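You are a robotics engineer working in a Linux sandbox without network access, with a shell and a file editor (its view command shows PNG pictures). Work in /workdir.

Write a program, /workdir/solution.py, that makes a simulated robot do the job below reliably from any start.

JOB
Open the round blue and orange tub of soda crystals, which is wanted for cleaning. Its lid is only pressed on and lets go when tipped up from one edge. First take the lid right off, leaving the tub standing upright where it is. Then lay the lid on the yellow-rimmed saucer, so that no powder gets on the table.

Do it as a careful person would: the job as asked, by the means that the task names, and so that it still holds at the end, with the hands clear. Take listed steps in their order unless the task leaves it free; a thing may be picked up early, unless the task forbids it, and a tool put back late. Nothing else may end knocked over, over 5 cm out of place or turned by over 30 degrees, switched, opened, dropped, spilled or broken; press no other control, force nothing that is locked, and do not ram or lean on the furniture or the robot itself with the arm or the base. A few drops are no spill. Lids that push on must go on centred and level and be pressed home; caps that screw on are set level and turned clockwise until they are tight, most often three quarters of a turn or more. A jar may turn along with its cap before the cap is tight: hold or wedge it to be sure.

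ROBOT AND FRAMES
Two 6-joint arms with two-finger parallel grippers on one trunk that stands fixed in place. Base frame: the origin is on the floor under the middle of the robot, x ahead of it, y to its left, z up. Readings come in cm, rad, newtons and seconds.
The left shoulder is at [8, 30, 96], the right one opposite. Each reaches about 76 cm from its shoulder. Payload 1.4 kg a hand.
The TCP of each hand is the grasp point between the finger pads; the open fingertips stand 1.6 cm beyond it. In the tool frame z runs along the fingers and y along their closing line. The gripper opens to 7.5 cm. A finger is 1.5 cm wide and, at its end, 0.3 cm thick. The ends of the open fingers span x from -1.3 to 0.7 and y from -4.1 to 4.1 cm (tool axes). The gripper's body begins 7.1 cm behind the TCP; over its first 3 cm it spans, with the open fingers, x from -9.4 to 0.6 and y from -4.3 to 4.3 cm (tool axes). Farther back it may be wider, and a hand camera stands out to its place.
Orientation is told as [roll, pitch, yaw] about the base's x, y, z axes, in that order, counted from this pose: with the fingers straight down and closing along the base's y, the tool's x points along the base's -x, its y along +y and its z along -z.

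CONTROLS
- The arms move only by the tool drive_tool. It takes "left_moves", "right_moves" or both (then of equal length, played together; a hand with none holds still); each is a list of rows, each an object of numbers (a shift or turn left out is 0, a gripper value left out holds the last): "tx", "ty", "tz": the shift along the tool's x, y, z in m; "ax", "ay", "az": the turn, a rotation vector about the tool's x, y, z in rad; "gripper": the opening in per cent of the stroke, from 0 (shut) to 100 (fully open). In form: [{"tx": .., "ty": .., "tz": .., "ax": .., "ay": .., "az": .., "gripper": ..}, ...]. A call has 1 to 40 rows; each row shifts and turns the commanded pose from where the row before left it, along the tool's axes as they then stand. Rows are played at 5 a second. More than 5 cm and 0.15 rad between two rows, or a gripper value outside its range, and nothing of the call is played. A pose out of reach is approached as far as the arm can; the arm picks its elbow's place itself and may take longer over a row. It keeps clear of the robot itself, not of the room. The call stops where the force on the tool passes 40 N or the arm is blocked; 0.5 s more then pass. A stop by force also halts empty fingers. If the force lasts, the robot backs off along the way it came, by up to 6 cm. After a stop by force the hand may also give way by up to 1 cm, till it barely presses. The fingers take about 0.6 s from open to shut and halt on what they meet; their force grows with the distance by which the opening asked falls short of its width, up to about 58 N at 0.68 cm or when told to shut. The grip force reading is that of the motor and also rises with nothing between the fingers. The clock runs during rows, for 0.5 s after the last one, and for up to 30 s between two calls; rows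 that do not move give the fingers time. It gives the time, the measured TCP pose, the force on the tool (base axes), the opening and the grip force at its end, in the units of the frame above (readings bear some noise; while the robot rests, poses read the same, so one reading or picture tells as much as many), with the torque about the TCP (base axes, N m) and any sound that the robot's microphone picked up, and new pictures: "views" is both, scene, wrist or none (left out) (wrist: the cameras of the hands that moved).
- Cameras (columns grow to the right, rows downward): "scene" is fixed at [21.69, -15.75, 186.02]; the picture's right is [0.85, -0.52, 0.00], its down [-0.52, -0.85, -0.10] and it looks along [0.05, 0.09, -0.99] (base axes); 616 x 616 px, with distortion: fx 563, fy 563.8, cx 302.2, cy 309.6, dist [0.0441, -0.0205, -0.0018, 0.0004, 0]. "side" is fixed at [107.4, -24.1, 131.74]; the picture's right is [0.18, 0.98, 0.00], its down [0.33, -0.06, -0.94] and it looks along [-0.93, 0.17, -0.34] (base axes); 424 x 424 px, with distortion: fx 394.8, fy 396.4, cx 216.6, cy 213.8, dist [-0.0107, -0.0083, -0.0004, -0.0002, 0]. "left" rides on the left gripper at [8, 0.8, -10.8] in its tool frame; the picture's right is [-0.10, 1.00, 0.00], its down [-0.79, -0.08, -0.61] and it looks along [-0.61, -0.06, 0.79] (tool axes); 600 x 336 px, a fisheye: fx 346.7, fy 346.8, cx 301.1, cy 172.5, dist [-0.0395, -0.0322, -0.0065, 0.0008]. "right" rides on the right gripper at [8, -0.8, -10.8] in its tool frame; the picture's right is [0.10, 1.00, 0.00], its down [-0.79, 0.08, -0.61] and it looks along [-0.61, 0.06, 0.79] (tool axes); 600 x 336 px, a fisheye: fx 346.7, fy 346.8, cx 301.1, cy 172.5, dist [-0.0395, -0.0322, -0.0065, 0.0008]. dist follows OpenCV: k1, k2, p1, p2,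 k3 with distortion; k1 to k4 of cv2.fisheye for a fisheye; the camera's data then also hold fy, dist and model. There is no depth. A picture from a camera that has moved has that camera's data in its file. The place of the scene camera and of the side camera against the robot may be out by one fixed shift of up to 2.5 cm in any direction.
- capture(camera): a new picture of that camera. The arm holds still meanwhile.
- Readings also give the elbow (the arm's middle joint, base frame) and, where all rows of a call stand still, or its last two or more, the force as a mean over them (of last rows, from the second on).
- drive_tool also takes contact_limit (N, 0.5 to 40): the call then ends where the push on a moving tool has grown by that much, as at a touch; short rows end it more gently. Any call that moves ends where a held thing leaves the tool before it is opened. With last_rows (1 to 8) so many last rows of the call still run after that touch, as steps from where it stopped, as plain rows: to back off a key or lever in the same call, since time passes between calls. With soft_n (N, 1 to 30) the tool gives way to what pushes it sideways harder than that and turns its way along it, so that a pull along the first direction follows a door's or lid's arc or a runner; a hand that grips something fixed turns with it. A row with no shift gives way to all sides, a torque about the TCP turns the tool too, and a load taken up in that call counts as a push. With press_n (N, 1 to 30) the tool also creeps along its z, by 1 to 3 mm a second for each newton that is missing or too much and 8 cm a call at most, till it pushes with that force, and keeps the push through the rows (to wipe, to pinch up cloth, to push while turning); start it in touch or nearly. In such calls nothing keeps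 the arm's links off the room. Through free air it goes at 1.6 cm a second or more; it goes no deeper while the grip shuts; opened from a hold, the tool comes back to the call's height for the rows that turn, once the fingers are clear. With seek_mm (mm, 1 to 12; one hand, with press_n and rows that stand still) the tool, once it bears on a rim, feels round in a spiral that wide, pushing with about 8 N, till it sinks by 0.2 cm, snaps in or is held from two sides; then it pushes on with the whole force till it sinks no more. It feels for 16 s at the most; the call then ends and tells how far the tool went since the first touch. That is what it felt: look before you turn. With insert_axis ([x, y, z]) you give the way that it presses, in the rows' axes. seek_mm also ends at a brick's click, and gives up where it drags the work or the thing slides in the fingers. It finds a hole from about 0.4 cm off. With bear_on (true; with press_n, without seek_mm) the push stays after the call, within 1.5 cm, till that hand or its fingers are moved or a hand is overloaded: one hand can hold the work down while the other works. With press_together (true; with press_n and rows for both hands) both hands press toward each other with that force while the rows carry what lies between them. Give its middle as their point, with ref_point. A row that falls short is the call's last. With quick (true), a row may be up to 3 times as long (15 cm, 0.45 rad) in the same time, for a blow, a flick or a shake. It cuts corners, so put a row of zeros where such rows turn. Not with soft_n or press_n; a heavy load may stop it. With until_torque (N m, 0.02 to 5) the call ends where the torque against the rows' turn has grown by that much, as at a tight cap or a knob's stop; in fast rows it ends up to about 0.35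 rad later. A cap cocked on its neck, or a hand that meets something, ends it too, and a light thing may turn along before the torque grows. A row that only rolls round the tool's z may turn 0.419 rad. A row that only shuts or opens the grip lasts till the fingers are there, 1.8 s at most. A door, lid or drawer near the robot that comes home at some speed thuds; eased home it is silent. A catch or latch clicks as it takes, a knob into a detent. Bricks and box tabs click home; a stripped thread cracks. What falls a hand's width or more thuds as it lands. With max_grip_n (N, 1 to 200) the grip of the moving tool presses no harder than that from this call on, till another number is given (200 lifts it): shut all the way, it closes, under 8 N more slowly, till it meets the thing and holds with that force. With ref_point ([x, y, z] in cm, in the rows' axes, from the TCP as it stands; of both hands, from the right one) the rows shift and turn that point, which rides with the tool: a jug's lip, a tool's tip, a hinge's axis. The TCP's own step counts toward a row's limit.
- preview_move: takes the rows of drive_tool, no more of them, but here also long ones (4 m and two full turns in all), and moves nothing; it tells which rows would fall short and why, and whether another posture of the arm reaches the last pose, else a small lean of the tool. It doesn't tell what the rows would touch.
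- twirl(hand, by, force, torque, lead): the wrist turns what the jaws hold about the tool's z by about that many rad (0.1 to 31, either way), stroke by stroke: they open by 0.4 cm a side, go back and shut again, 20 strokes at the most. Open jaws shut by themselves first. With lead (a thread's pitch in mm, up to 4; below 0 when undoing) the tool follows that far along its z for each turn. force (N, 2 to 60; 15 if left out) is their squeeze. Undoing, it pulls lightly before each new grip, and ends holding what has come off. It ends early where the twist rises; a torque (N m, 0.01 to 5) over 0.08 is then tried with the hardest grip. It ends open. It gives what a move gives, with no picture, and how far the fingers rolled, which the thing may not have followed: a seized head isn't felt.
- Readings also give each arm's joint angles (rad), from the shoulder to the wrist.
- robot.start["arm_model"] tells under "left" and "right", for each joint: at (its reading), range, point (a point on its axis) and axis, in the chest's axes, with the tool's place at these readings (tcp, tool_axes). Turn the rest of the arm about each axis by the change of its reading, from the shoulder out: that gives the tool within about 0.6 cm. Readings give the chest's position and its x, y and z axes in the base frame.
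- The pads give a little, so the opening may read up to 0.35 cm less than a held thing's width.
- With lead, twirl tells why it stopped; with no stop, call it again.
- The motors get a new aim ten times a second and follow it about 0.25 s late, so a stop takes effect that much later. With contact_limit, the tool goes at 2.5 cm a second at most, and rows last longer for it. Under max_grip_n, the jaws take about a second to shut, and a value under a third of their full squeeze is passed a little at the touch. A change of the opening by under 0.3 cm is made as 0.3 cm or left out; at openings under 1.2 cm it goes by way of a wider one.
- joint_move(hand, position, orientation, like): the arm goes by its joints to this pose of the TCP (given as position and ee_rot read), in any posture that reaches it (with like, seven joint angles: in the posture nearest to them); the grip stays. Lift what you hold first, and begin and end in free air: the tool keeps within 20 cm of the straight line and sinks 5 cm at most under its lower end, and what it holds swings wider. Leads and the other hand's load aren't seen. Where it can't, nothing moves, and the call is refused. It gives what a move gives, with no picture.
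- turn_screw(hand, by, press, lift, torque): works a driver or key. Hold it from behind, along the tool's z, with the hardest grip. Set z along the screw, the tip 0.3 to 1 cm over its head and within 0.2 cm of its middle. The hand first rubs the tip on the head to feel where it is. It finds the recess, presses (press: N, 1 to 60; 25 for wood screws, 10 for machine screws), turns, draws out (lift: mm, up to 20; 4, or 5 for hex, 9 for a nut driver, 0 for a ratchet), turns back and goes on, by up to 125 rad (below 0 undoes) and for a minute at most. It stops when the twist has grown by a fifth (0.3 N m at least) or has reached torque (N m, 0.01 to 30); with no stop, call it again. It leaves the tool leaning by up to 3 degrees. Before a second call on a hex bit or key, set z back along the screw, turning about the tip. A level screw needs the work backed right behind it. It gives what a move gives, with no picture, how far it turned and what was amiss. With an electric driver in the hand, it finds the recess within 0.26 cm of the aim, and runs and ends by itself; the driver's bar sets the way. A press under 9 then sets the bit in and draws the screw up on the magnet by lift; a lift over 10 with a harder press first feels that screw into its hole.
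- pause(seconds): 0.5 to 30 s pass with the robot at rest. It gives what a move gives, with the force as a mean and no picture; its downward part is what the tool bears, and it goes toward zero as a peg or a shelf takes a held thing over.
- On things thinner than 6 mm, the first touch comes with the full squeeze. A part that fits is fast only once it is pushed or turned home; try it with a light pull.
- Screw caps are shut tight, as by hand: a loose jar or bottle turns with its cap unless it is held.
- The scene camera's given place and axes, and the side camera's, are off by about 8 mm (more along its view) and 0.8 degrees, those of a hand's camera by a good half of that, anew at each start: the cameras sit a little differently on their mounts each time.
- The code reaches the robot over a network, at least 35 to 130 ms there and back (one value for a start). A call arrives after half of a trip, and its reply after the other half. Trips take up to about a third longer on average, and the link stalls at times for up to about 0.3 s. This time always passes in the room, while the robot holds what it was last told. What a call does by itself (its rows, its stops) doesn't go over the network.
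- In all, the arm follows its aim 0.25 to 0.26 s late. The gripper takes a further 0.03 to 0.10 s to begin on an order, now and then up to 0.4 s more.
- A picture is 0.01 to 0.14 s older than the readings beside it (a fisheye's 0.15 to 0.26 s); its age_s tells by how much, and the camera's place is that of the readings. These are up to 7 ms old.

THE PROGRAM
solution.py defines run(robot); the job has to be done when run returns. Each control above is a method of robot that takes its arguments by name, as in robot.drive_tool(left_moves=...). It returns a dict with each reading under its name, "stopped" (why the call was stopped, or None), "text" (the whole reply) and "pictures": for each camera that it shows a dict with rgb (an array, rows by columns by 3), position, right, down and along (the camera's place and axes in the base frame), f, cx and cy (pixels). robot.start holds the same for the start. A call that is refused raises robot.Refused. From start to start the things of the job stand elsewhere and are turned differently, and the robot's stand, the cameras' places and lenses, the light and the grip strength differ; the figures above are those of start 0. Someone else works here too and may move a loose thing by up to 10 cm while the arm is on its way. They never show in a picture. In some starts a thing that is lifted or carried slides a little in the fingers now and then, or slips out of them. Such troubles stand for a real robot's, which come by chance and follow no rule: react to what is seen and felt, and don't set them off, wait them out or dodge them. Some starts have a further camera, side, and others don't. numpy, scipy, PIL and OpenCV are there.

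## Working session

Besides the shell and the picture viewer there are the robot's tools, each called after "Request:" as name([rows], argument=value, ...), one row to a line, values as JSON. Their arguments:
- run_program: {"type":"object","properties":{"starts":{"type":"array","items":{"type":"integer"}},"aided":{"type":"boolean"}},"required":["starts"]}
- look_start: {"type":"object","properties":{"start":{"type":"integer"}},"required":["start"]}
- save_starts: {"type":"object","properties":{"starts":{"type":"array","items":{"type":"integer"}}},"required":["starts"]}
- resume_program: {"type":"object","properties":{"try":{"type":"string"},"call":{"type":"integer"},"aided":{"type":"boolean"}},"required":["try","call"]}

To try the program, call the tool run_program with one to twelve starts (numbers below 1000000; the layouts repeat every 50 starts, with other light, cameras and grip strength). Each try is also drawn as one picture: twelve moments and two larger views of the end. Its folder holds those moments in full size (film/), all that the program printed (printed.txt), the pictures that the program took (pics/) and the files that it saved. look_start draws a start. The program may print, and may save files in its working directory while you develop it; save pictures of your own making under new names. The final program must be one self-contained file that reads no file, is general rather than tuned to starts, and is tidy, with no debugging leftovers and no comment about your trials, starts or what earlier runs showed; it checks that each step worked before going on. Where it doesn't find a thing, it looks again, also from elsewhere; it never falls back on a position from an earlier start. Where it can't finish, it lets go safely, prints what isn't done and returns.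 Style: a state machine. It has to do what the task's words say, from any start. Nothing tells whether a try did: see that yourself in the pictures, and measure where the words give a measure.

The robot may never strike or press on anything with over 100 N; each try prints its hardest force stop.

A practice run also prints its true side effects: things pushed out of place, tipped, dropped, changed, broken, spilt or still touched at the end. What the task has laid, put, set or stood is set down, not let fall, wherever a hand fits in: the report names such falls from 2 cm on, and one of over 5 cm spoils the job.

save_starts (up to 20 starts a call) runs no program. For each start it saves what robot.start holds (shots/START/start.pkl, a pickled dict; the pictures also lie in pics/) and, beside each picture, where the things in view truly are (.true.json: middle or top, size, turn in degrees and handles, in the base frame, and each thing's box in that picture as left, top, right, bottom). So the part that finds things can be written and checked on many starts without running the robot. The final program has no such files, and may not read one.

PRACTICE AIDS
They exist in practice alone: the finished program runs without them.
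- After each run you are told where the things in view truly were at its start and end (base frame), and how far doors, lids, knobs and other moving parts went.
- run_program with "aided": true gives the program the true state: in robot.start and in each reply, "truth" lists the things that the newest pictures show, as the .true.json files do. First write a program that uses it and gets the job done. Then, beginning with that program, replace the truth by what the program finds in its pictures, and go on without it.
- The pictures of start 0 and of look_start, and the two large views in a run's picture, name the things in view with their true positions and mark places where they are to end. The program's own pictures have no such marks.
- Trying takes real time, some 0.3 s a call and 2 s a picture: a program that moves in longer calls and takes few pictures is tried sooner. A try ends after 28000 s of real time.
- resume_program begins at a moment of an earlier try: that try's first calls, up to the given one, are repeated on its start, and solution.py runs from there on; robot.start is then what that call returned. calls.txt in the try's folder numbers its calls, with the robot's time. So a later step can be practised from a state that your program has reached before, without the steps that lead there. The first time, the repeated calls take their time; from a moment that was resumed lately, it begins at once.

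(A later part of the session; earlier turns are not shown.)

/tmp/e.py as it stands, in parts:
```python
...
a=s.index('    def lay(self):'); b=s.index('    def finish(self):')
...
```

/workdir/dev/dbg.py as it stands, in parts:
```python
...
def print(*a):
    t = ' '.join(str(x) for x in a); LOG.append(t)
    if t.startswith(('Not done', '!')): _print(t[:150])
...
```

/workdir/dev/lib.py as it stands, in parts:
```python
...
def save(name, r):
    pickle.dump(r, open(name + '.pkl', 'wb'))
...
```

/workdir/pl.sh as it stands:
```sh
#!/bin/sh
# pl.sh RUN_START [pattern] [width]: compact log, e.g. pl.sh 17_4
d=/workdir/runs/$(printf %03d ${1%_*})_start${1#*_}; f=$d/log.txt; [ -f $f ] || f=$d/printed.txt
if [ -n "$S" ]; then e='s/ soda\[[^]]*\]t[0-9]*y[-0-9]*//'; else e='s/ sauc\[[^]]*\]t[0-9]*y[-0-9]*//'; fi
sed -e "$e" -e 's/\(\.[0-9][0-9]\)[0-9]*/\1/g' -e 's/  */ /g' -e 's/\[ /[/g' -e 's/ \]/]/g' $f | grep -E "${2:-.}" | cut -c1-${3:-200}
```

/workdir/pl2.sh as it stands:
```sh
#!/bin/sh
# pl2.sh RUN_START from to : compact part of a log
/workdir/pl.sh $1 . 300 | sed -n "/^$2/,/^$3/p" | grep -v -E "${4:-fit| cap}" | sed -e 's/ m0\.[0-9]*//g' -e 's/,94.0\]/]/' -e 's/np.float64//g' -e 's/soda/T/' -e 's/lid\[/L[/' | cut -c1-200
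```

```bash
cd /workdir && cat runs/039_start74/log.txt | cut -c1-210 | sed -n 1,130p
```

```text
soda[38.2,-17.1,94.0]t0y178 lid[38.2,-17.1,99.2]t0y178 sauc[52.4,11.8,89.5]t0y-11
survey
  #1 t4 | l [ 33.52  30.13 107.09] e[-0.24 -0.03  0.08] w7.49 F[-2  1 -2] m0.17 | r [ 28.15 -46.07 106.8 ] e[-0.25  0.33 -0.2 ] w7.49 F[-1  1  0] m0.18 soda[38.2,-17.1,94.0]t0y178 lid[38.2,-17.1,99.2]t0y178 sau
  #4 cap scene soda[38.2,-17.1,94.0]t0y178 lid[38.2,-17.1,99.2]t0y178 sauc[52.4,11.8,89.5]t0y-11
     discs [(array([ 38. , -18.5]), 6.12, 1.31, 86), (array([50. , 11.8]), 6.75, 1.26, 5)]
sight_tub
   PLAN [ 37.33 -17.48  98.33] [51.95 11.91 89.13] left in -125 hd -95 dip -2 s0.98 off[0. 0. 0.] | right in 55 hd 55 dip 36 s0.00 off[0. 0. 0.] [np.float64(0.3), np.float64(0.0)]
  #5 t14 | l [ 40.41  -6.98 108.39] e[0.16 0.23 0.55] w7.49 F[-1  1  0] m0.23 | r [ 29.95 -28.24 103.26] e[ 0.07 -0.1  -0.06] w7.49 F[ 1 -2  2] m0.26 soda[38.2,-17.1,94.0]t0y178 lid[38.2,-17.1,99.2]t0y178 sauc[
  #6 cap left soda[38.2,-17.1,94.0]t0y178 lid[38.2,-17.1,99.2]t0y178 sauc[52.4,11.8,89.5]t0y-11
     fit tub [ 37.56 -17.73 100.58] d[-0.06  0.28  0.04] n[-1.09  1.67] 318 0.89
     locate [ 37.41 -17.5  100.33]
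  #7 cap right soda[38.2,-17.1,94.0]t0y178 lid[38.2,-17.1,99.2]t0y178 sauc[52.4,11.8,89.5]t0y-11
     fit tub [ 39.02 -15.89 100.73] d[ 0.22 -0.5  -0.04] n[ 1.06 -4.64] 288 0.80
     fit tub [ 36.97 -20.37 101.39] d[-0.1  -0.39 -0.02] n[ 2.22 -2.03] 108 0.65
     fit tub [ 39.02 -15.89 100.73] d[ 0.93  1.91 -0.3 ] n[ 1.06 -4.64] 288 0.80
     fit tub [ 40.39 -13.13 101.08] d[-0.06 -1.13  0.07] n[ 4.49 -0.19] 106 0.49
     locate [ 39.08 -16.13  99.91]
   PLAN [ 37.33 -17.48  98.33] [51.95 11.91 89.13] left in -125 hd -95 dip -2 s0.98 off[ 0.08 -0.02  2.  ] | right in 55 hd 55 dip 36 s0.00 off[1.74 1.35 1.58] [np.float64(0.4), np.float64(0.0)]
  #8 t23 | l [ 40.57  -7.03 109.34] e[ 0.25  0.2  -0.48] w1.25 F[0 0 0] m0.23 | r [ 31.64 -27.02 104.94] e[ 0.01 -0.22  0.04] w7.49 F[-1 -1  2] m0.30 soda[38.2,-17.1,94.0]t0y178 lid[38.2,-17.1,99.2]t0y178 sauc[
  #9 cap left soda[38.2,-17.1,94.0]t0y178 lid[38.2,-17.1,99.2]t0y178 sauc[52.4,11.8,89.5]t0y-11
     fit tub [ 37.7  -17.63 100.57] d[-0.05 -0.21 -0.11] n[-1.14  1.63] 329 0.93
     locate [ 37.53 -17.37 100.33]
  #10 cap right soda[38.2,-17.1,94.0]t0y178 lid[38.2,-17.1,99.2]t0y178 sauc[52.4,11.8,89.5]t0y-11
     fit tub [ 38.77 -15.76 100.62] d[ 0.    0.32 -0.11] n[ 1.43 -4.47] 289 0.87
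     locate [ 38.89 -16.13  99.94]
  #11 t28 | l [ 42.52 -10.83  97.71] e[-0.1   0.32  0.22] w1.25 F[-2  2  3] m0.23 | r [ 34.78 -21.61  95.74] e[-0.12  0.03  0.23] w7.49 F[ 1 -2  3] m0.45 soda[38.2,-17.1,94.0]t0y178 lid[38.2,-17.1,99.2]t0y178 s
clamp
  #12 cap left soda[38.2,-17.1,94.0]t0y178 lid[38.2,-17.1,99.2]t0y178 sauc[52.4,11.8,89.5]t0y-11
     fit tub [ 37.29 -17.53 100.68] d[-0.19 -0.23  0.26] n[-1.06  1.45] 104 0.82
     locate [ 37.34 -17.6  100.61]
  #13 t29 | l [ 42.08 -11.76  97.72] e[-0.05  0.29 -0.93] w1.25 F[ 0  1 -1] m0.26 soda[38.2,-17.1,94.0]t0y178 lid[38.2,-17.1,99.2]t0y178 sauc[52.4,11.8,89.5]t0y-11
  #14 cap right soda[38.2,-17.1,94.0]t0y178 lid[38.2,-17.1,99.2]t0y178 sauc[52.4,11.8,89.5]t0y-11
     fit tub [ 38.5  -16.63  99.95] d[-0.5  -0.16 -0.3 ] n[ 2.59 -3.58] 109 0.87
     locate [ 38.31 -16.37  99.79]
  #15 cap right soda[38.2,-17.1,94.0]t0y178 lid[38.2,-17.1,99.2]t0y178 sauc[52.4,11.8,89.5]t0y-11
     fit tub [ 38.5  -16.65  99.95] d[ 0.   -0.02  0.01] n[ 2.64 -3.7 ] 108 0.85
     locate [ 38.31 -16.38  99.79]
  #16 t31 | l [ 41.53 -12.4   97.91] e[ 0.07  0.27 -0.54] w1.25 F[ 2 -1 -3] m0.27 | r [ 35.2  -20.48  95.53] e[-0.47  0.05 -0.31] w7.49 F[-2  0 -1] m0.49 soda[38.2,-17.1,94.0]t0y178 lid[38.2,-17.1,99.2]t0y178 s
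  #17 t32 | r [ 35.39 -20.7   95.91] e[-0.22  0.1  -0.59] w7.49 F[ 1  0 -2] m0.49 soda[38.2,-17.1,94.0]t0y178 lid[38.2,-17.1,99.2]t0y178 sauc[52.4,11.8,89.5]t0y-11
  #18 t34 | l [ 41.54 -12.93  97.8 ] e[0.5  0.6  0.53] w1.25 F[-1  3  2] m0.28 | r [ 35.83 -20.06  95.69] e[-0.47 -0.29 -0.35] w7.49 F[-5  1 -2] m0.51 soda[38.4,-17.0,94.0]t0y177 lid[38.4,-17.0,99.2]t0y177 sauc
  #19 t34 | l [ 41.4  -12.99  97.82] e[1.45 1.19 0.56] w1.25 F[1 6 1] m0.28 | r [ 35.8  -19.99  95.68] e[-0.66 -0.53 -0.54] w7.49 F[-4 -3  0] m0.51 soda[38.4,-17.0,94.0]t0y177 lid[38.4,-17.0,99.2]t0y177 sauc[52
  #20 t35 | l [ 41.33 -13.1   97.89] e[2.46 1.69 0.65] w1.25 F[ 6  4 -2] m0.28 | r [ 35.8  -19.97  95.67] e[-0.81 -0.82 -0.73] w7.49 F[-6 -4  0] m0.51 soda[38.4,-17.0,94.0]t0y177 lid[38.4,-17.0,99.2]t0y177 sauc
  #21 t36 | l [ 41.28 -13.18  97.87] e[3.51 2.18 0.65] w1.25 F[ 0 11  3] m0.28 | r [ 35.82 -19.97  95.67] e[-0.95 -1.12 -0.92] w7.49 F[-5 -7 -1] m0.51 soda[38.4,-17.1,94.0]t0y177 lid[38.4,-17.1,99.2]t0y177 sauc
  #22 t37 | l [ 41.21 -13.23  97.93] e[4.55 2.68 0.73] w1.25 F[ 5 10  2] m0.27 | r [ 35.81 -19.94  95.67] e[-1.09 -1.42 -1.11] w7.49 F[-7 -8  2] m0.51 soda[38.4,-17.1,94.0]t0y177 lid[38.4,-17.1,99.2]t0y177 sauc
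  #23 t38 | l [ 41.13 -13.35  97.94] e[5.58 3.07 0.76] w1.25 F[ 6 13  1] m0.28 | r [ 35.83 -19.95  95.64] e[-1.21 -1.73 -1.32] w7.49 F[ -9 -10   1] m0.51 soda[38.4,-17.1,94.0]t0y177 lid[38.4,-17.1,99.2]t0y177 s
  #24 t39 | l [ 41.08 -13.43  98.01] e[6.64 3.47 0.84] w1.22 F[11 13  0] m0.27 | r [ 35.85 -19.96  95.64] e[-1.35 -2.06 -1.53] w7.49 F[ -9 -11   2] m0.52 soda[38.5,-17.1,94.0]t0y177 lid[38.5,-17.1,99.2]t0y177 s
   SQUEEZE 15.0 [(array([ -9., -12.,  -1.]), 0.71), (array([ 9., 13., -3.]), 0.68)]
pry
  #25 t40 | l [ 41.2  -13.41  98.36] e[ 6.59  3.6  -1.33] w1.82 F[ 6 15 -2] m0.27 soda[38.5,-17.1,94.0]t0y177 lid[38.5,-17.1,99.2]t0y177 sauc[52.4,11.8,89.5]t0y-11
  #26 cap left soda[38.5,-17.1,94.0]t0y177 lid[38.5,-17.1,99.2]t0y177 sauc[52.4,11.8,89.5]t0y-11
     fit tub [ 36.96 -17.8  101.06] d[-0.34 -0.25  0.41] n[-0.96  2.11] 110 0.85
  #27 t42 | l [ 41.29 -13.43  98.76] e[ 6.67  3.58 -0.93] w3.52 F[ 6 14 -1] m0.27 soda[38.5,-17.2,94.0]t0y177 lid[38.5,-17.2,99.6]t5y175 sauc[52.4,11.8,89.5]t0y-11
  #28 cap left soda[38.5,-17.2,94.0]t0y177 lid[38.5,-17.2,99.6]t5y175 sauc[52.4,11.8,89.5]t0y-11
     fit body [ 36.97 -17.86 101.06] d[ 0.01 -0.06  0.  ] n[-1.    2.15] 82 0.84
     lid_gap 0.8399999999999993
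  #29 t43 | l [ 41.19 -13.52  97.62] e[6.74 3.38 0.47] w1.31 F[ 5 13  2] m0.30 soda[38.5,-17.2,94.0]t0y177 lid[38.5,-17.2,99.5]t3y175 sauc[52.4,11.8,89.5]t0y-11
   POPPED True 15.0
unclamp
  #30 t45 | l [ 41.67 -13.15  97.39] e[0.61 0.39 0.12] w1.34 F[-3  3  2] m0.28 | r [ 35.98 -20.16  95.51] e[-0.32 -0.37 -0.51] w7.49 F[-3 -1  0] m0.52 soda[38.5,-17.2,94.0]t0y177 lid[38.5,-17.2,99.5]t3y175 sauc
  #31 t47 | l [ 42.73 -10.53  97.65] e[-0.06  0.03 -0.85] w1.34 F[ 0 -1 -2] m0.26 | r [ 34.26 -22.44  95.97] e[ 0.46 -0.16 -0.01] w7.49 F[ 2 -1  0] m0.45 soda[38.5,-17.2,94.0]t0y177 lid[38.5,-17.2,99.3]t0y176 s
survey
  #32 t54 | l [ 33.99  30.13 106.39] e[ 0.23 -0.02 -0.62] w1.34 F[ 0 -1 -2] m0.20 | r [ 28.49 -46.34 106.85] e[ 0.07  0.07 -0.16] w7.49 F[-2  2 -3] m0.20 soda[38.5,-17.2,94.0]t0y177 lid[38.5,-17.2,99.3]t0y176 s
  #35 cap scene soda[38.5,-17.2,94.0]t0y177 lid[38.5,-17.2,99.3]t0y176 sauc[52.4,11.8,89.5]t0y-11
     discs [(array([ 38.5, -18.8]), 6.12, 1.34, 87), (array([50. , 11.8]), 6.75, 1.26, 5)]
sight_lid
   PLAN [ 37.81 -17.72  98.33] [51.95 11.91 89.13] left in -90 hd -90 dip 2 s-1.00 off[0.   0.   2.28]
  #36 t61 | l [ 36.06  -7.18 110.65] e[0.23 0.04 0.54] w7.49 F[0 0 1] m0.30 soda[38.5,-17.2,94.0]t0y177 lid[38.5,-17.2,99.3]t0y176 sauc[52.4,11.8,89.5]t0y-11
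  #37 cap left soda[38.5,-17.2,94.0]t0y177 lid[38.5,-17.2,99.3]t0y176 sauc[52.4,11.8,89.5]t0y-11
     fit lid [ 38.38 -17.8  100.56] d[-0.15  0.65  0.18] n[-1.01  1.44] 252 1.00
     fit tub [ 38.35 -17.77 100.57] d[-0.02  0.03  0.01] n[-0.78  1.41] 315 0.95
     seating [0. 0. 0.] [0. 0. 0.]
     fit tub [ 38.35 -17.76 100.57] d[ 0.26 -0.34 -0.24] n[-0.78  1.41] 315 0.95
     locate [ 38.21 -17.51 100.29]
   PLAN [ 37.81 -17.72  98.33] [51.95 11.91 89.13] left in -82 hd -82 dip 2 s-1.00 off[0.4  0.21 1.96]
  #38 t64 | l [ 34.95  -7.48 109.59] e[ 0.09 -0.11 -0.19] w3.04 F[ 3 -2  1] m0.43 soda[38.5,-17.2,94.0]t0y177 lid[38.5,-17.2,99.3]t0y176 sauc[52.4,11.8,89.5]t0y-11
  #39 cap left soda[38.5,-17.2,94.0]t0y177 lid[38.5,-17.2,99.3]t0y176 sauc[52.4,11.8,89.5]t0y-11
     fit lid [ 38.52 -17.81 100.76] d[-0.43  0.58  0.14] n[-0.96  1.56] 265 1.00
     fit tub [ 38.47 -17.75 100.79] d[-0.05  0.06  0.03] n[-0.66  1.52] 331 0.96
     seating [0. 0. 0.] [0. 0. 0.]
     fit tub [ 38.47 -17.75 100.78] d[-0.48  0.63  0.16] n[-0.66  1.52] 331 0.96
     locate [ 38.37 -17.52 100.48]
  #40 t68 | l [ 37.25  -9.34 100.11] e[-0.12  0.29  0.09] w3.04 F[-2  2  2] m0.43 soda[38.5,-17.2,94.0]t0y177 lid[38.5,-17.2,99.3]t0y176 sauc[52.4,11.8,89.5]t0y-11
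pinch
  #41 cap left soda[38.5,-17.2,94.0]t0y177 lid[38.5,-17.2,99.3]t0y176 sauc[52.4,11.8,89.5]t0y-11
     fit tub [ 38.05 -17.37 100.85] d[-0.31  0.13  0.15] n[-1.04  2.04] 96 0.76
     fit tub [ 38.05 -17.37 100.85] d[-0.36  0.44  0.05] n[-1.04  2.04] 96 0.76
     fit tub [ 38.06 -17.38 100.85] d[ 1.48 -1.32  0.15] n[-0.98  1.99] 95 0.75
     fit tub [ 39.19 -15.93 100.7 ] d[-0.45 -0.11  0.22] n[-0.55  0.51] 62 0.40
     locate [ 38.06 -17.39 100.55]
  #42 t70 | l [ 37.15 -10.11 100.16] e[-0.07  0.31  0.09] w3.04 F[-3  2  2] m0.45 soda[38.5,-17.2,94.0]t0y177 lid[38.5,-17.2,99.3]t0y176 sauc[52.4,11.8,89.5]t0y-11
  #43 t71 | l [ 37.19 -11.05  99.84] e[-0.1   0.28  0.08] w3.04 F[-3  3  2] m0.47 soda[38.5,-17.2,94.0]t0y177 lid[38.5,-17.2,99.3]t0y176 sauc[52.4,11.8,89.5]t0y-11
  #44 t72 | l [ 37.33 -10.98  99.93] e[-0.02  0.   -0.81] w3.04 F[ 1 -1 -2] m0.47 soda[38.5,-17.2,94.0]t0y177 lid[38.5,-17.2,99.3]t0y176 sauc[52.4,11.8,89.5]t0y-11
  #45 t74 | l [ 37.32 -12.06 100.03] e[-0.17  0.23  0.32] w3.04 F[-4  3  1] m0.48 soda[38.5,-17.2,94.0]t0y177 lid[38.5,-17.2,99.3]t0y176 sauc[52.4,11.8,89.5]t0y-11
  #46 t76 | l [ 37.44 -12.1  100.14] e[-0.05  0.19  0.43] w0.90 F[-2  2  2] m0.48 soda[38.5,-17.3,94.0]t0y177 lid[38.5,-17.2,99.5]t3y174 sauc[52.4,11.8,89.5]t0y-11
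draw
  #47 cap left soda[38.5,-17.3,94.0]t0y177 lid[38.5,-17.2,99.5]t3y174 sauc[52.4,11.8,89.5]t0y-11
     fit tub [ 38.31 -17.64 100.75] d[ 0.26 -0.26 -0.01] n[-0.34  2.  ] 81 0.87
  #48 t79 | l [ 37.46 -12.   100.34] e[ 0.04  0.1  -1.69] w0.90 F[ 0  0 -5] m0.48 soda[38.5,-17.3,94.0]t0y177 lid[38.5,-17.2,99.4]t2y175 sauc[52.4,11.8,89.5]t0y-11
  #49 t80 | l [ 37.38 -11.95 100.51] e[ 0.11  0.24 -2.87] w0.90 F[ 1  0 -6] m0.48 soda[38.4,-17.2,94.0]t0y177 lid[38.4,-17.1,99.5]t1y175 sauc[52.4,11.8,89.5]t0y-11
  #50 t81 | l [ 37.44 -11.96 100.64] e[ 0.15  0.17 -3.38] w0.90 F[-1  1 -6] m0.48 soda[38.4,-17.2,94.0]t1y177 lid[38.4,-17.2,99.5]t2y175 sauc[52.4,11.8,89.5]t0y-11
  #51 t84 | l [ 37.3  -12.04 100.31] e[0.23 0.11 0.66] w0.86 F[-1  1  4] m0.48 soda[38.4,-17.3,94.0]t0y177 lid[38.4,-17.2,99.5]t1y175 sauc[52.4,11.8,89.5]t0y-11
! draw: the lid does not come off
recover
  #52 t85 | l [ 37.3  -12.06 100.17] e[0.23 0.09 0.52] w2.98 F[-1  1  2] m0.47 soda[38.4,-17.3,94.0]t0y177 lid[38.4,-17.3,99.3]t0y175 sauc[52.4,11.8,89.5]t0y-11
  #53 t87 | l [36.99 -9.32 99.99] e[ 0.11 -0.25 -0.51] w2.98 F[ 3 -3 -2] m0.44 soda[38.4,-17.3,94.0]t0y177 lid[38.4,-17.3,99.3]t0y175 sauc[52.4,11.8,89.5]t0y-11
survey
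  #54 t92 | l [ 33.94  29.88 106.72] e[ 0.18 -0.28 -0.29] w2.98 F[ 2 -1  1] m0.19 | r [ 28.54 -46.33 106.97] e[ 0.12  0.08 -0.04] w7.49 F[-1  1 -1] m0.20 soda[38.4,-17.3,94.0]t0y177 lid[38.4,-17.3,99.3]t0y175 s
  #57 cap scene soda[38.4,-17.3,94.0]t0y177 lid[38.4,-17.3,99.3]t0y175 sauc[52.4,11.8,89.5]t0y-11
     discs [(array([ 38.2, -19. ]), 6.12, 1.29, 89), (array([50. , 11.8]), 6.75, 1.26, 5)]
sight_tub
   PLAN [ 37.57 -17.96  98.33] [51.95 11.91 89.13] left in -125 hd -95 dip -2 s0.98 off[0.   0.   2.22] | right in 55 hd 55 dip 36 s0.00 off[0.   0.   1.46] [np.float64(0.2), np.float64(0.0)]
  #58 t102 | l [ 40.67  -7.56 110.45] e[0.17 0.13 0.4 ] w7.46 F[1 0 1] m0.25 | r [ 29.24 -28.22 104.82] e[-0.06 -0.23  0.04] w7.49 F[ 1 -1  1] m0.21 soda[38.4,-17.3,94.0]t0y177 lid[38.4,-17.3,99.3]t0y175 sauc[5
  #59 cap left soda[38.4,-17.3,94.0]t0y177 lid[38.4,-17.3,99.3]t0y175 sauc[52.4,11.8,89.5]t0y-11
     fit tub [ 37.87 -17.87 100.66] d[-0.28  0.1  -0.01] n[-1.24  1.46] 340 0.96
     locate [ 37.66 -17.62 100.46]
  #60 cap right soda[38.4,-17.3,94.0]t0y177 lid[38.4,-17.3,99.3]t0y175 sauc[52.4,11.8,89.5]t0y-11
     fit tub [ 39.29 -16.04 100.84] d[0.09 0.31 0.06] n[ 1.11 -4.71] 262 0.76
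     fit tub [ 39.29 -16.04 100.84] d[-1.07 -1.8   0.41] n[ 1.11 -4.71] 261 0.76
     fit tub [ 36.92 -20.26 101.67] d[-0.09  0.32 -0.19] n[ 1.72 -2.11] 89 0.56
     fit tub [ 39.29 -16.04 100.84] d[ 1.13  2.42 -0.67] n[ 1.11 -4.7 ] 263 0.76
     locate [ 39.37 -16.4  100.05]
   PLAN [ 37.57 -17.96  98.33] [51.95 11.91 89.13] left in -125 hd -95 dip -2 s0.98 off[0.08 0.34 2.13] | right in 55 hd 55 dip 36 s0.00 off[1.8  1.56 1.72] [np.float64(0.1), np.float64(0.0)]
  #61 t108 | l [ 40.56  -7.45 109.98] e[-0.01 -0.1   0.02] w1.28 F[1 0 1] m0.23 | r [ 31.82 -27.14 104.92] e[-0.09 -0.08 -0.11] w7.49 F[0 0 0] m0.28 soda[38.4,-17.3,94.0]t0y177 lid[38.4,-17.3,99.3]t0y175 sauc[5
  #62 cap left soda[38.4,-17.3,94.0]t0y177 lid[38.4,-17.3,99.3]t0y175 sauc[52.4,11.8,89.5]t0y-11
     fit tub [ 38.07 -17.76 100.7 ] d[ 0.03 -0.25 -0.08] n[-1.21  1.52] 322 0.94
     locate [ 37.87 -17.51 100.49]
  #63 cap right soda[38.4,-17.3,94.0]t0y177 lid[38.4,-17.3,99.3]t0y175 sauc[52.4,11.8,89.5]t0y-11
     fit tub [ 39.02 -16.05 100.81] d[ 0.27  0.08 -0.14] n[ 1.36 -4.57] 276 0.83
     locate [ 39.12 -16.41 100.11]
  #64 t113 | l [ 42.97 -10.96  97.46] e[-0.06  0.23  0.08] w1.28 F[-2  3  2] m0.27 | r [ 35.09 -21.79  96.14] e[-0.04  0.1   0.41] w7.49 F[-2 -1  2] m0.45 soda[38.4,-17.3,94.0]t0y177 lid[38.4,-17.3,99.3]t0y175 
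```

```bash
cd /workdir && ./pl2.sh 39_74 sight_lid lift | tail -32 | cut -c1-170; python3 dev/t33.py '03[789]*' | cut -c1-200; cat show.py | head -40
```

```text
survey
 #87 t145 | l [33.86 29.86 106.7] e[0.1 -0.29 -0.31] w1.31 F[-1 0 -3] | r [28.46 -46.19 106.99] e[0.03 0.21 -0.02] w7.49 F[-2 2 -4] T[38.6,-17.4]t0y176 L[38.6,-17.4,99.3]
 discs [(array([38.5, -19.]), 6.12, 1.33, 88), (array([50. , 11.8]), 6.75, 1.27, 5)]
sight_lid
 PLAN [37.81 -17.96 98.33] [51.95 11.91 89.13] left in -68 hd -68 dip 2 s-1.00 off[0. 0. 2.37]
 #91 t152 | l [32.38 -8.79 110.71] e[0.43 0.23 0.5] w7.49 F[0 0 2] T[38.6,-17.4]t0y176 L[38.6,-17.4,99.3]t0y176
 seating [0. 0. 0.] [0. 0. 0.]
 locate [38.47 -17.71 100.68]
 PLAN [37.81 -17.96 98.33] [51.95 11.91 89.13] left in -68 hd -68 dip 2 s-1.00 off[0.65 0.25 2.35]
 #93 t156 | l [32.66 -8.73 110.42] e[0.07 0.05 0.24] w3.49 F[-2 0 2] T[38.6,-17.4]t0y176 L[38.6,-17.4,99.3]t0y176
 seating [0. 0. 0.] [0. 0. 0.]
 locate [38.78 -17.54 100.75]
 #95 t160 | l [35.54 -9.96 100.15] e[-0.23 0.07 -0.02] w2.98 F[-3 1 0] T[38.6,-17.4]t0y176 L[38.6,-17.4,99.3]t0y176
pinch
 locate [38.42 -17.53 100.76]
 #97 t162 | l [35.73 -10.73 100.37] e[-0.02 0.26 0.23] w2.98 F[-2 3 0] T[38.6,-17.4]t0y176 L[38.6,-17.4,99.3]t0y176
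 #98 t163 | l [35.82 -11.64 100.41] e[-0.15 0.22 0.37] w2.98 F[-2 3 2] T[38.6,-17.4]t0y176 L[38.6,-17.4,99.3]t0y176
 #99 t164 | l [36.34 -12.5 100.45] e[-0.11 0.39 0.47] w2.98 F[-3 4 1] T[38.6,-17.4]t0y176 L[38.6,-17.4,99.3]t0y176
 #100 t166 | l [36.42 -12.59 100.35] e[-0.03 0.3 0.37] w0.86 F[-2 3 1] T[38.6,-17.7]t0y176 L[38.7,-17.7,99.5]t3y175
draw
 #102 t169 | l [36.47 -12.78 101.52] e[0.04 -0.02 -0.81] w0.86 F[1 0 -3] T[38.7,-17.7]t0y176 L[38.7,-17.9,100.6]t2y175
 lid_gap 1.19
 #104 t171 | l [35.19 -10.03 101.3] e[-0.01 -0.3 -0.82] w0.86 F[2 -3 -3] T[38.7,-17.7]t0y176 L[37.3,-15.3,100.4]t2y175
 #105 t172 | l [35.32 -9.82 100.63] e[-0.06 -0.1 0.36] w0.86 F[-1 0 2] T[38.7,-17.7]t0y176 L[37.4,-15.1,99.9]t3y175
 #106 t174 | l [35.24 -9.78 100.61] e[-0.13 -0.05 0.34] w2.98 F[0 0 0] T[38.7,-17.7]t0y176 L[37.3,-15.0,99.5]t8y176
regrip
 #107 t175 | l [35.26 -9.75 99.78] e[0.02 -0.09 0.31] w2.98 F[-1 1 1] T[38.7,-17.7]t0y176 L[37.3,-15.0,99.5]t8y176
 #108 t176 | l [35.1 -9.77 99.83] e[-0.16 0. -0.85] w2.98 F[1 -1 -3] T[38.7,-17.7]t0y176 L[37.3,-15.0,99.5]t8y176
 #109 t177 | l [35.29 -9.76 100.37] e[-0.25 -0.04 -0.76] w2.98 F[0 -1 -3] T[38.7,-17.7]t0y176 L[37.3,-15.0,99.5]t8y176
 #110 t179 | l [36.48 -12.46 100.11] e[-0.02 0.27 0.33] w2.98 F[-2 3 2] T[38.7,-17.7]t0y176 L[37.4,-15.1,99.5]t8y175
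 #111 t182 | l [36.64 -12.6 101.13] e[0.14 0.13 1.3] w0.77 F[-1 1 0] T[38.7,-17.7]t0y176 L[37.4,-15.2,99.9]t2y174
lift
037_0 clamp:0.3/-3 [l-102sl30s0.96 b78d36 Q12-] clamp:0.3/-3 [ Q18-] [ Q25+] pinch:0.9/0 carry:2.5/-21
037_11 [l-95sl30s-0.96 b65d36 Q12+] pry:0.3/0 pinch:0.4/-1
037_2 clamp:0.3/0 pinch:0.7/-1
037_29 clamp:0.4/-1 [l-80sl20s0.99 b70d36 Q12+] pinch:0.3/-2
037_3 [l-88sl30s0.96 b54d28 Q7+] pinch:0.6/-1
037_8 clamp:0.4/-2 [l-95sl20s0.98 b75d36 Q12-] [ Q18-] pry:0.3/0 clamp:0.3/-2 [ Q19+] pry:0.3/0 pinch:0.8/2
038_12 [l-88sl30s0.98 b82d36 Q15+] pinch:0.5/1
038_13 clamp:0.3/0 [l-80sl30s0.98 b80d36 Q15+] pinch:0.4/0
038_15 [l-95sl30s0.98 b75d36 Q15+] pinch:0.6/1
038_17 [l-95sl30s-0.99 b75d36 Q15+]
038_18 [l-88sl30s0.98 b82d36 Q15+]
038_20 clamp:0.4/0 [l-88sl10s0.98 b72d36 Q15+] pinch:0.3/-1
038_4 [l-110sl30s0.96 b70d36 Q15-] [ Q21-] [ Q23+] pinch:0.3/-2
038_5 clamp:0.4/-2 [l-102sl20s0.98 b78d36 Q15-] [ Q21+]
038_7 [l-95sl30s0.96 b85d36 Q15+]
038_9 [l-102sl20s0.98 b78d36 Q15+] pinch:0.6/1
039_66 [l-102sl20s0.98 b78d36 Q15-] [ Q21+] pinch:0.5/0 draw:2.6/-1 regrip:2.5/4
039_69 [l-88sl30s0.99 b72d36 Q15+] pry:0.3/0
039_72 clamp:0.3/0 [l-65sl-20s-0.98 b85d36 Q15+] pinch:0.4/-1
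039_73 [l-88sl30s0.98 b82d36 Q15+] pinch:0.3/0
039_74 clamp:0.3/-1 [l-125sl30s0.98 b55d36 Q15+] [l-125sl30s0.98 b55d36 Q21+] pinch:0.3/0
039_75 [l-80sl30s0.99 b70d36 Q15+]
039_76 clamp:0.3/0 [l-88sl10s0.96 b63d36 Q15+]
039_77 [l-80sl30s0.98 b80d36 Q15+] pinch:0.3/-1
039_78 [l-118sl30s0.96 b63d36 Q15+] pinch:0.6/-1
039_80 [l-110sl30s0.98 b70d36 Q15+]
039_83 [l-110sl30s0.96 b70d36 Q15+] pinch:0.3/-1
039_85 [l-118sl30s0.98 b63d36 Q15+]
exec(open('/workdir/dev/dv.py').read())
# show.py RUN [call numbers]: overlays of the fits
F=load_fits(sys.argv[1]); want=[int(a) for a in sys.argv[2:]]; ims={}
sc=1.0 if len({f['n'] for f in F if not want or f['n'] in want})>4 else 1.5
for f in F:
    if want and f['n'] not in want: continue
    p=unpack(f['pic']); o=Seating(*f['seat']).outline if f.get('seat') else Seating().outline if f['outline']=='tub_outline' else globals()[f['outline']]; first=f['n'] not in ims
    ims[f['n']]=im=draw(p,o,*f['fit'][:2],scale=sc,col=(0,255,0) if first else (255,0,255),im=ims.get(f['n']))
    cv2.putText(im,f"#{f['n']} {f['fit'][2]} {f['fit'][3]:.2f}",(5,15 if first else 32),0,0.5,(0,255,255),1)
grid(list(ims.values()),3 if sc==1 else 2)
```

```bash
cd /workdir && python3 show.py 39_74 47 101 103 && cp v/a.png v/b.png && python3 show.py 39_66 76 78; ls runs/039_start74 runs/039_start74/film | head -40
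```

```text
runs/039_start74:
calls.txt
film
film.png
fits.pkl
joints.pkl
log.txt
pics
printed.txt
solution.py

runs/039_start74/film:
00_0s.png
01_14s.png
02_35s.png
03_54s.png
04_67s.png
05_85s.png
06_94s.png
07_115s.png
08_136s.png
09_156s.png
10_185s.png
11_210s.png
```

View /workdir/v/b.png

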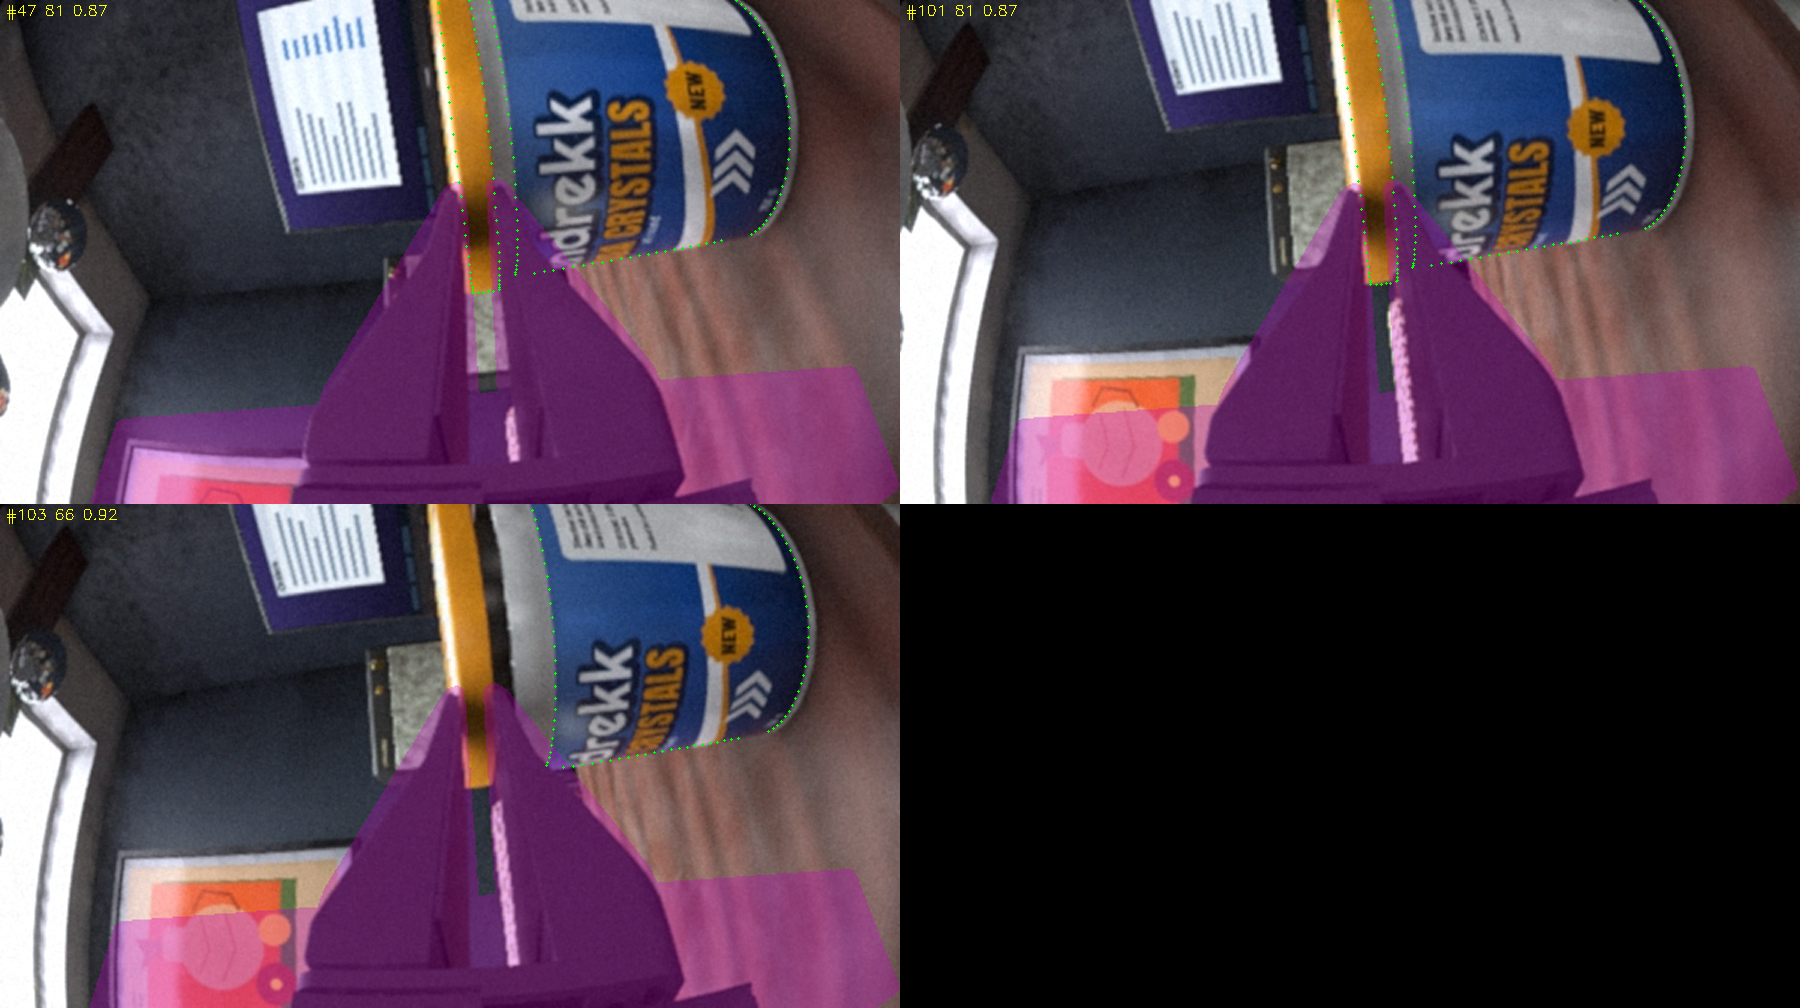

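View /workdir/v/a.png

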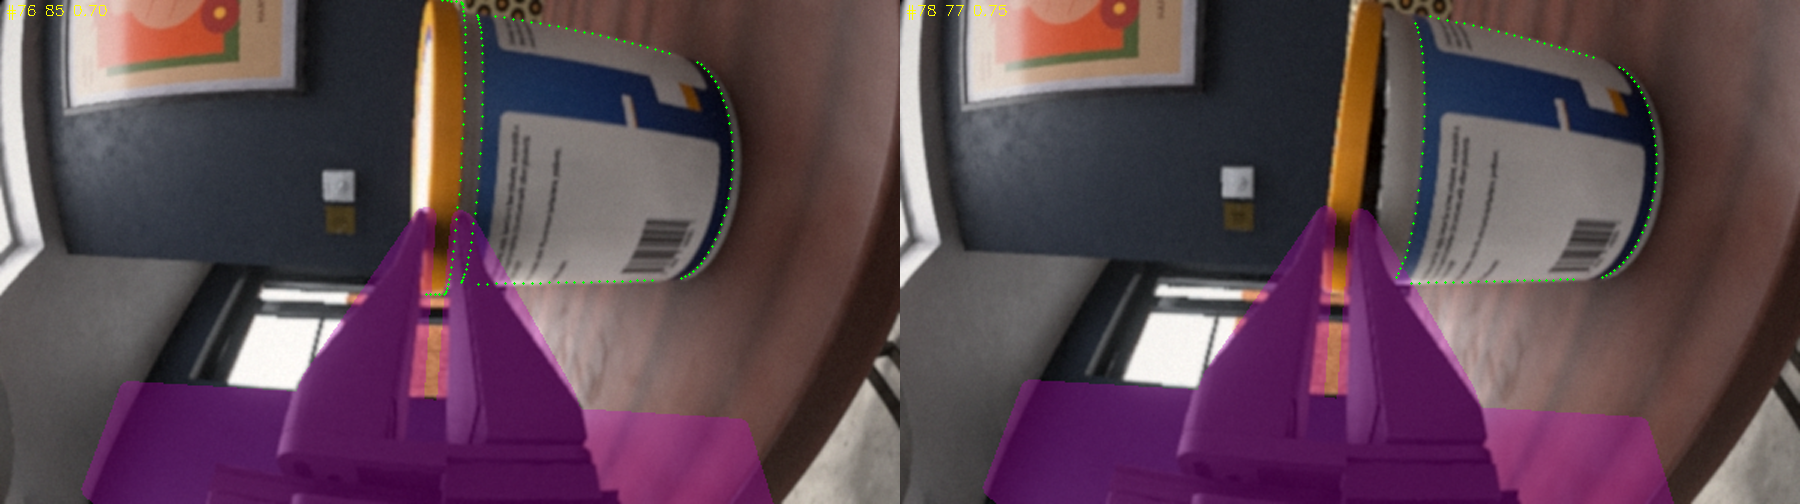

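```bash
cd /workdir && python3 -c "
from PIL import Image
im=Image.open('runs/039_start66/film.png'); print(im.size)
w,h=im.size
im.crop((0,int(h*0.55),w,h)).save('v/a.png')"; cat runs/039_start66/printed.txt | tail -20
```

```text
(1280, 1000)
! check: the lid does not lie on the saucer
! sight_lid: the lid is not on the tub
! sight_lid: the lid is not on the tub
! sight_lid: the lid is not on the tub
! sight_lid: the tub and its lid are not where they were
! sight_lid: the lid is not on the tub
! sight_lid: the lid is not on the tub
! sight_lid: the lid is not on the tub
Not done: lay the lid on the saucer (the lid is not on the tub).
! Q15- Q21+ lid off 3.0 z90.9 t0 n160
```

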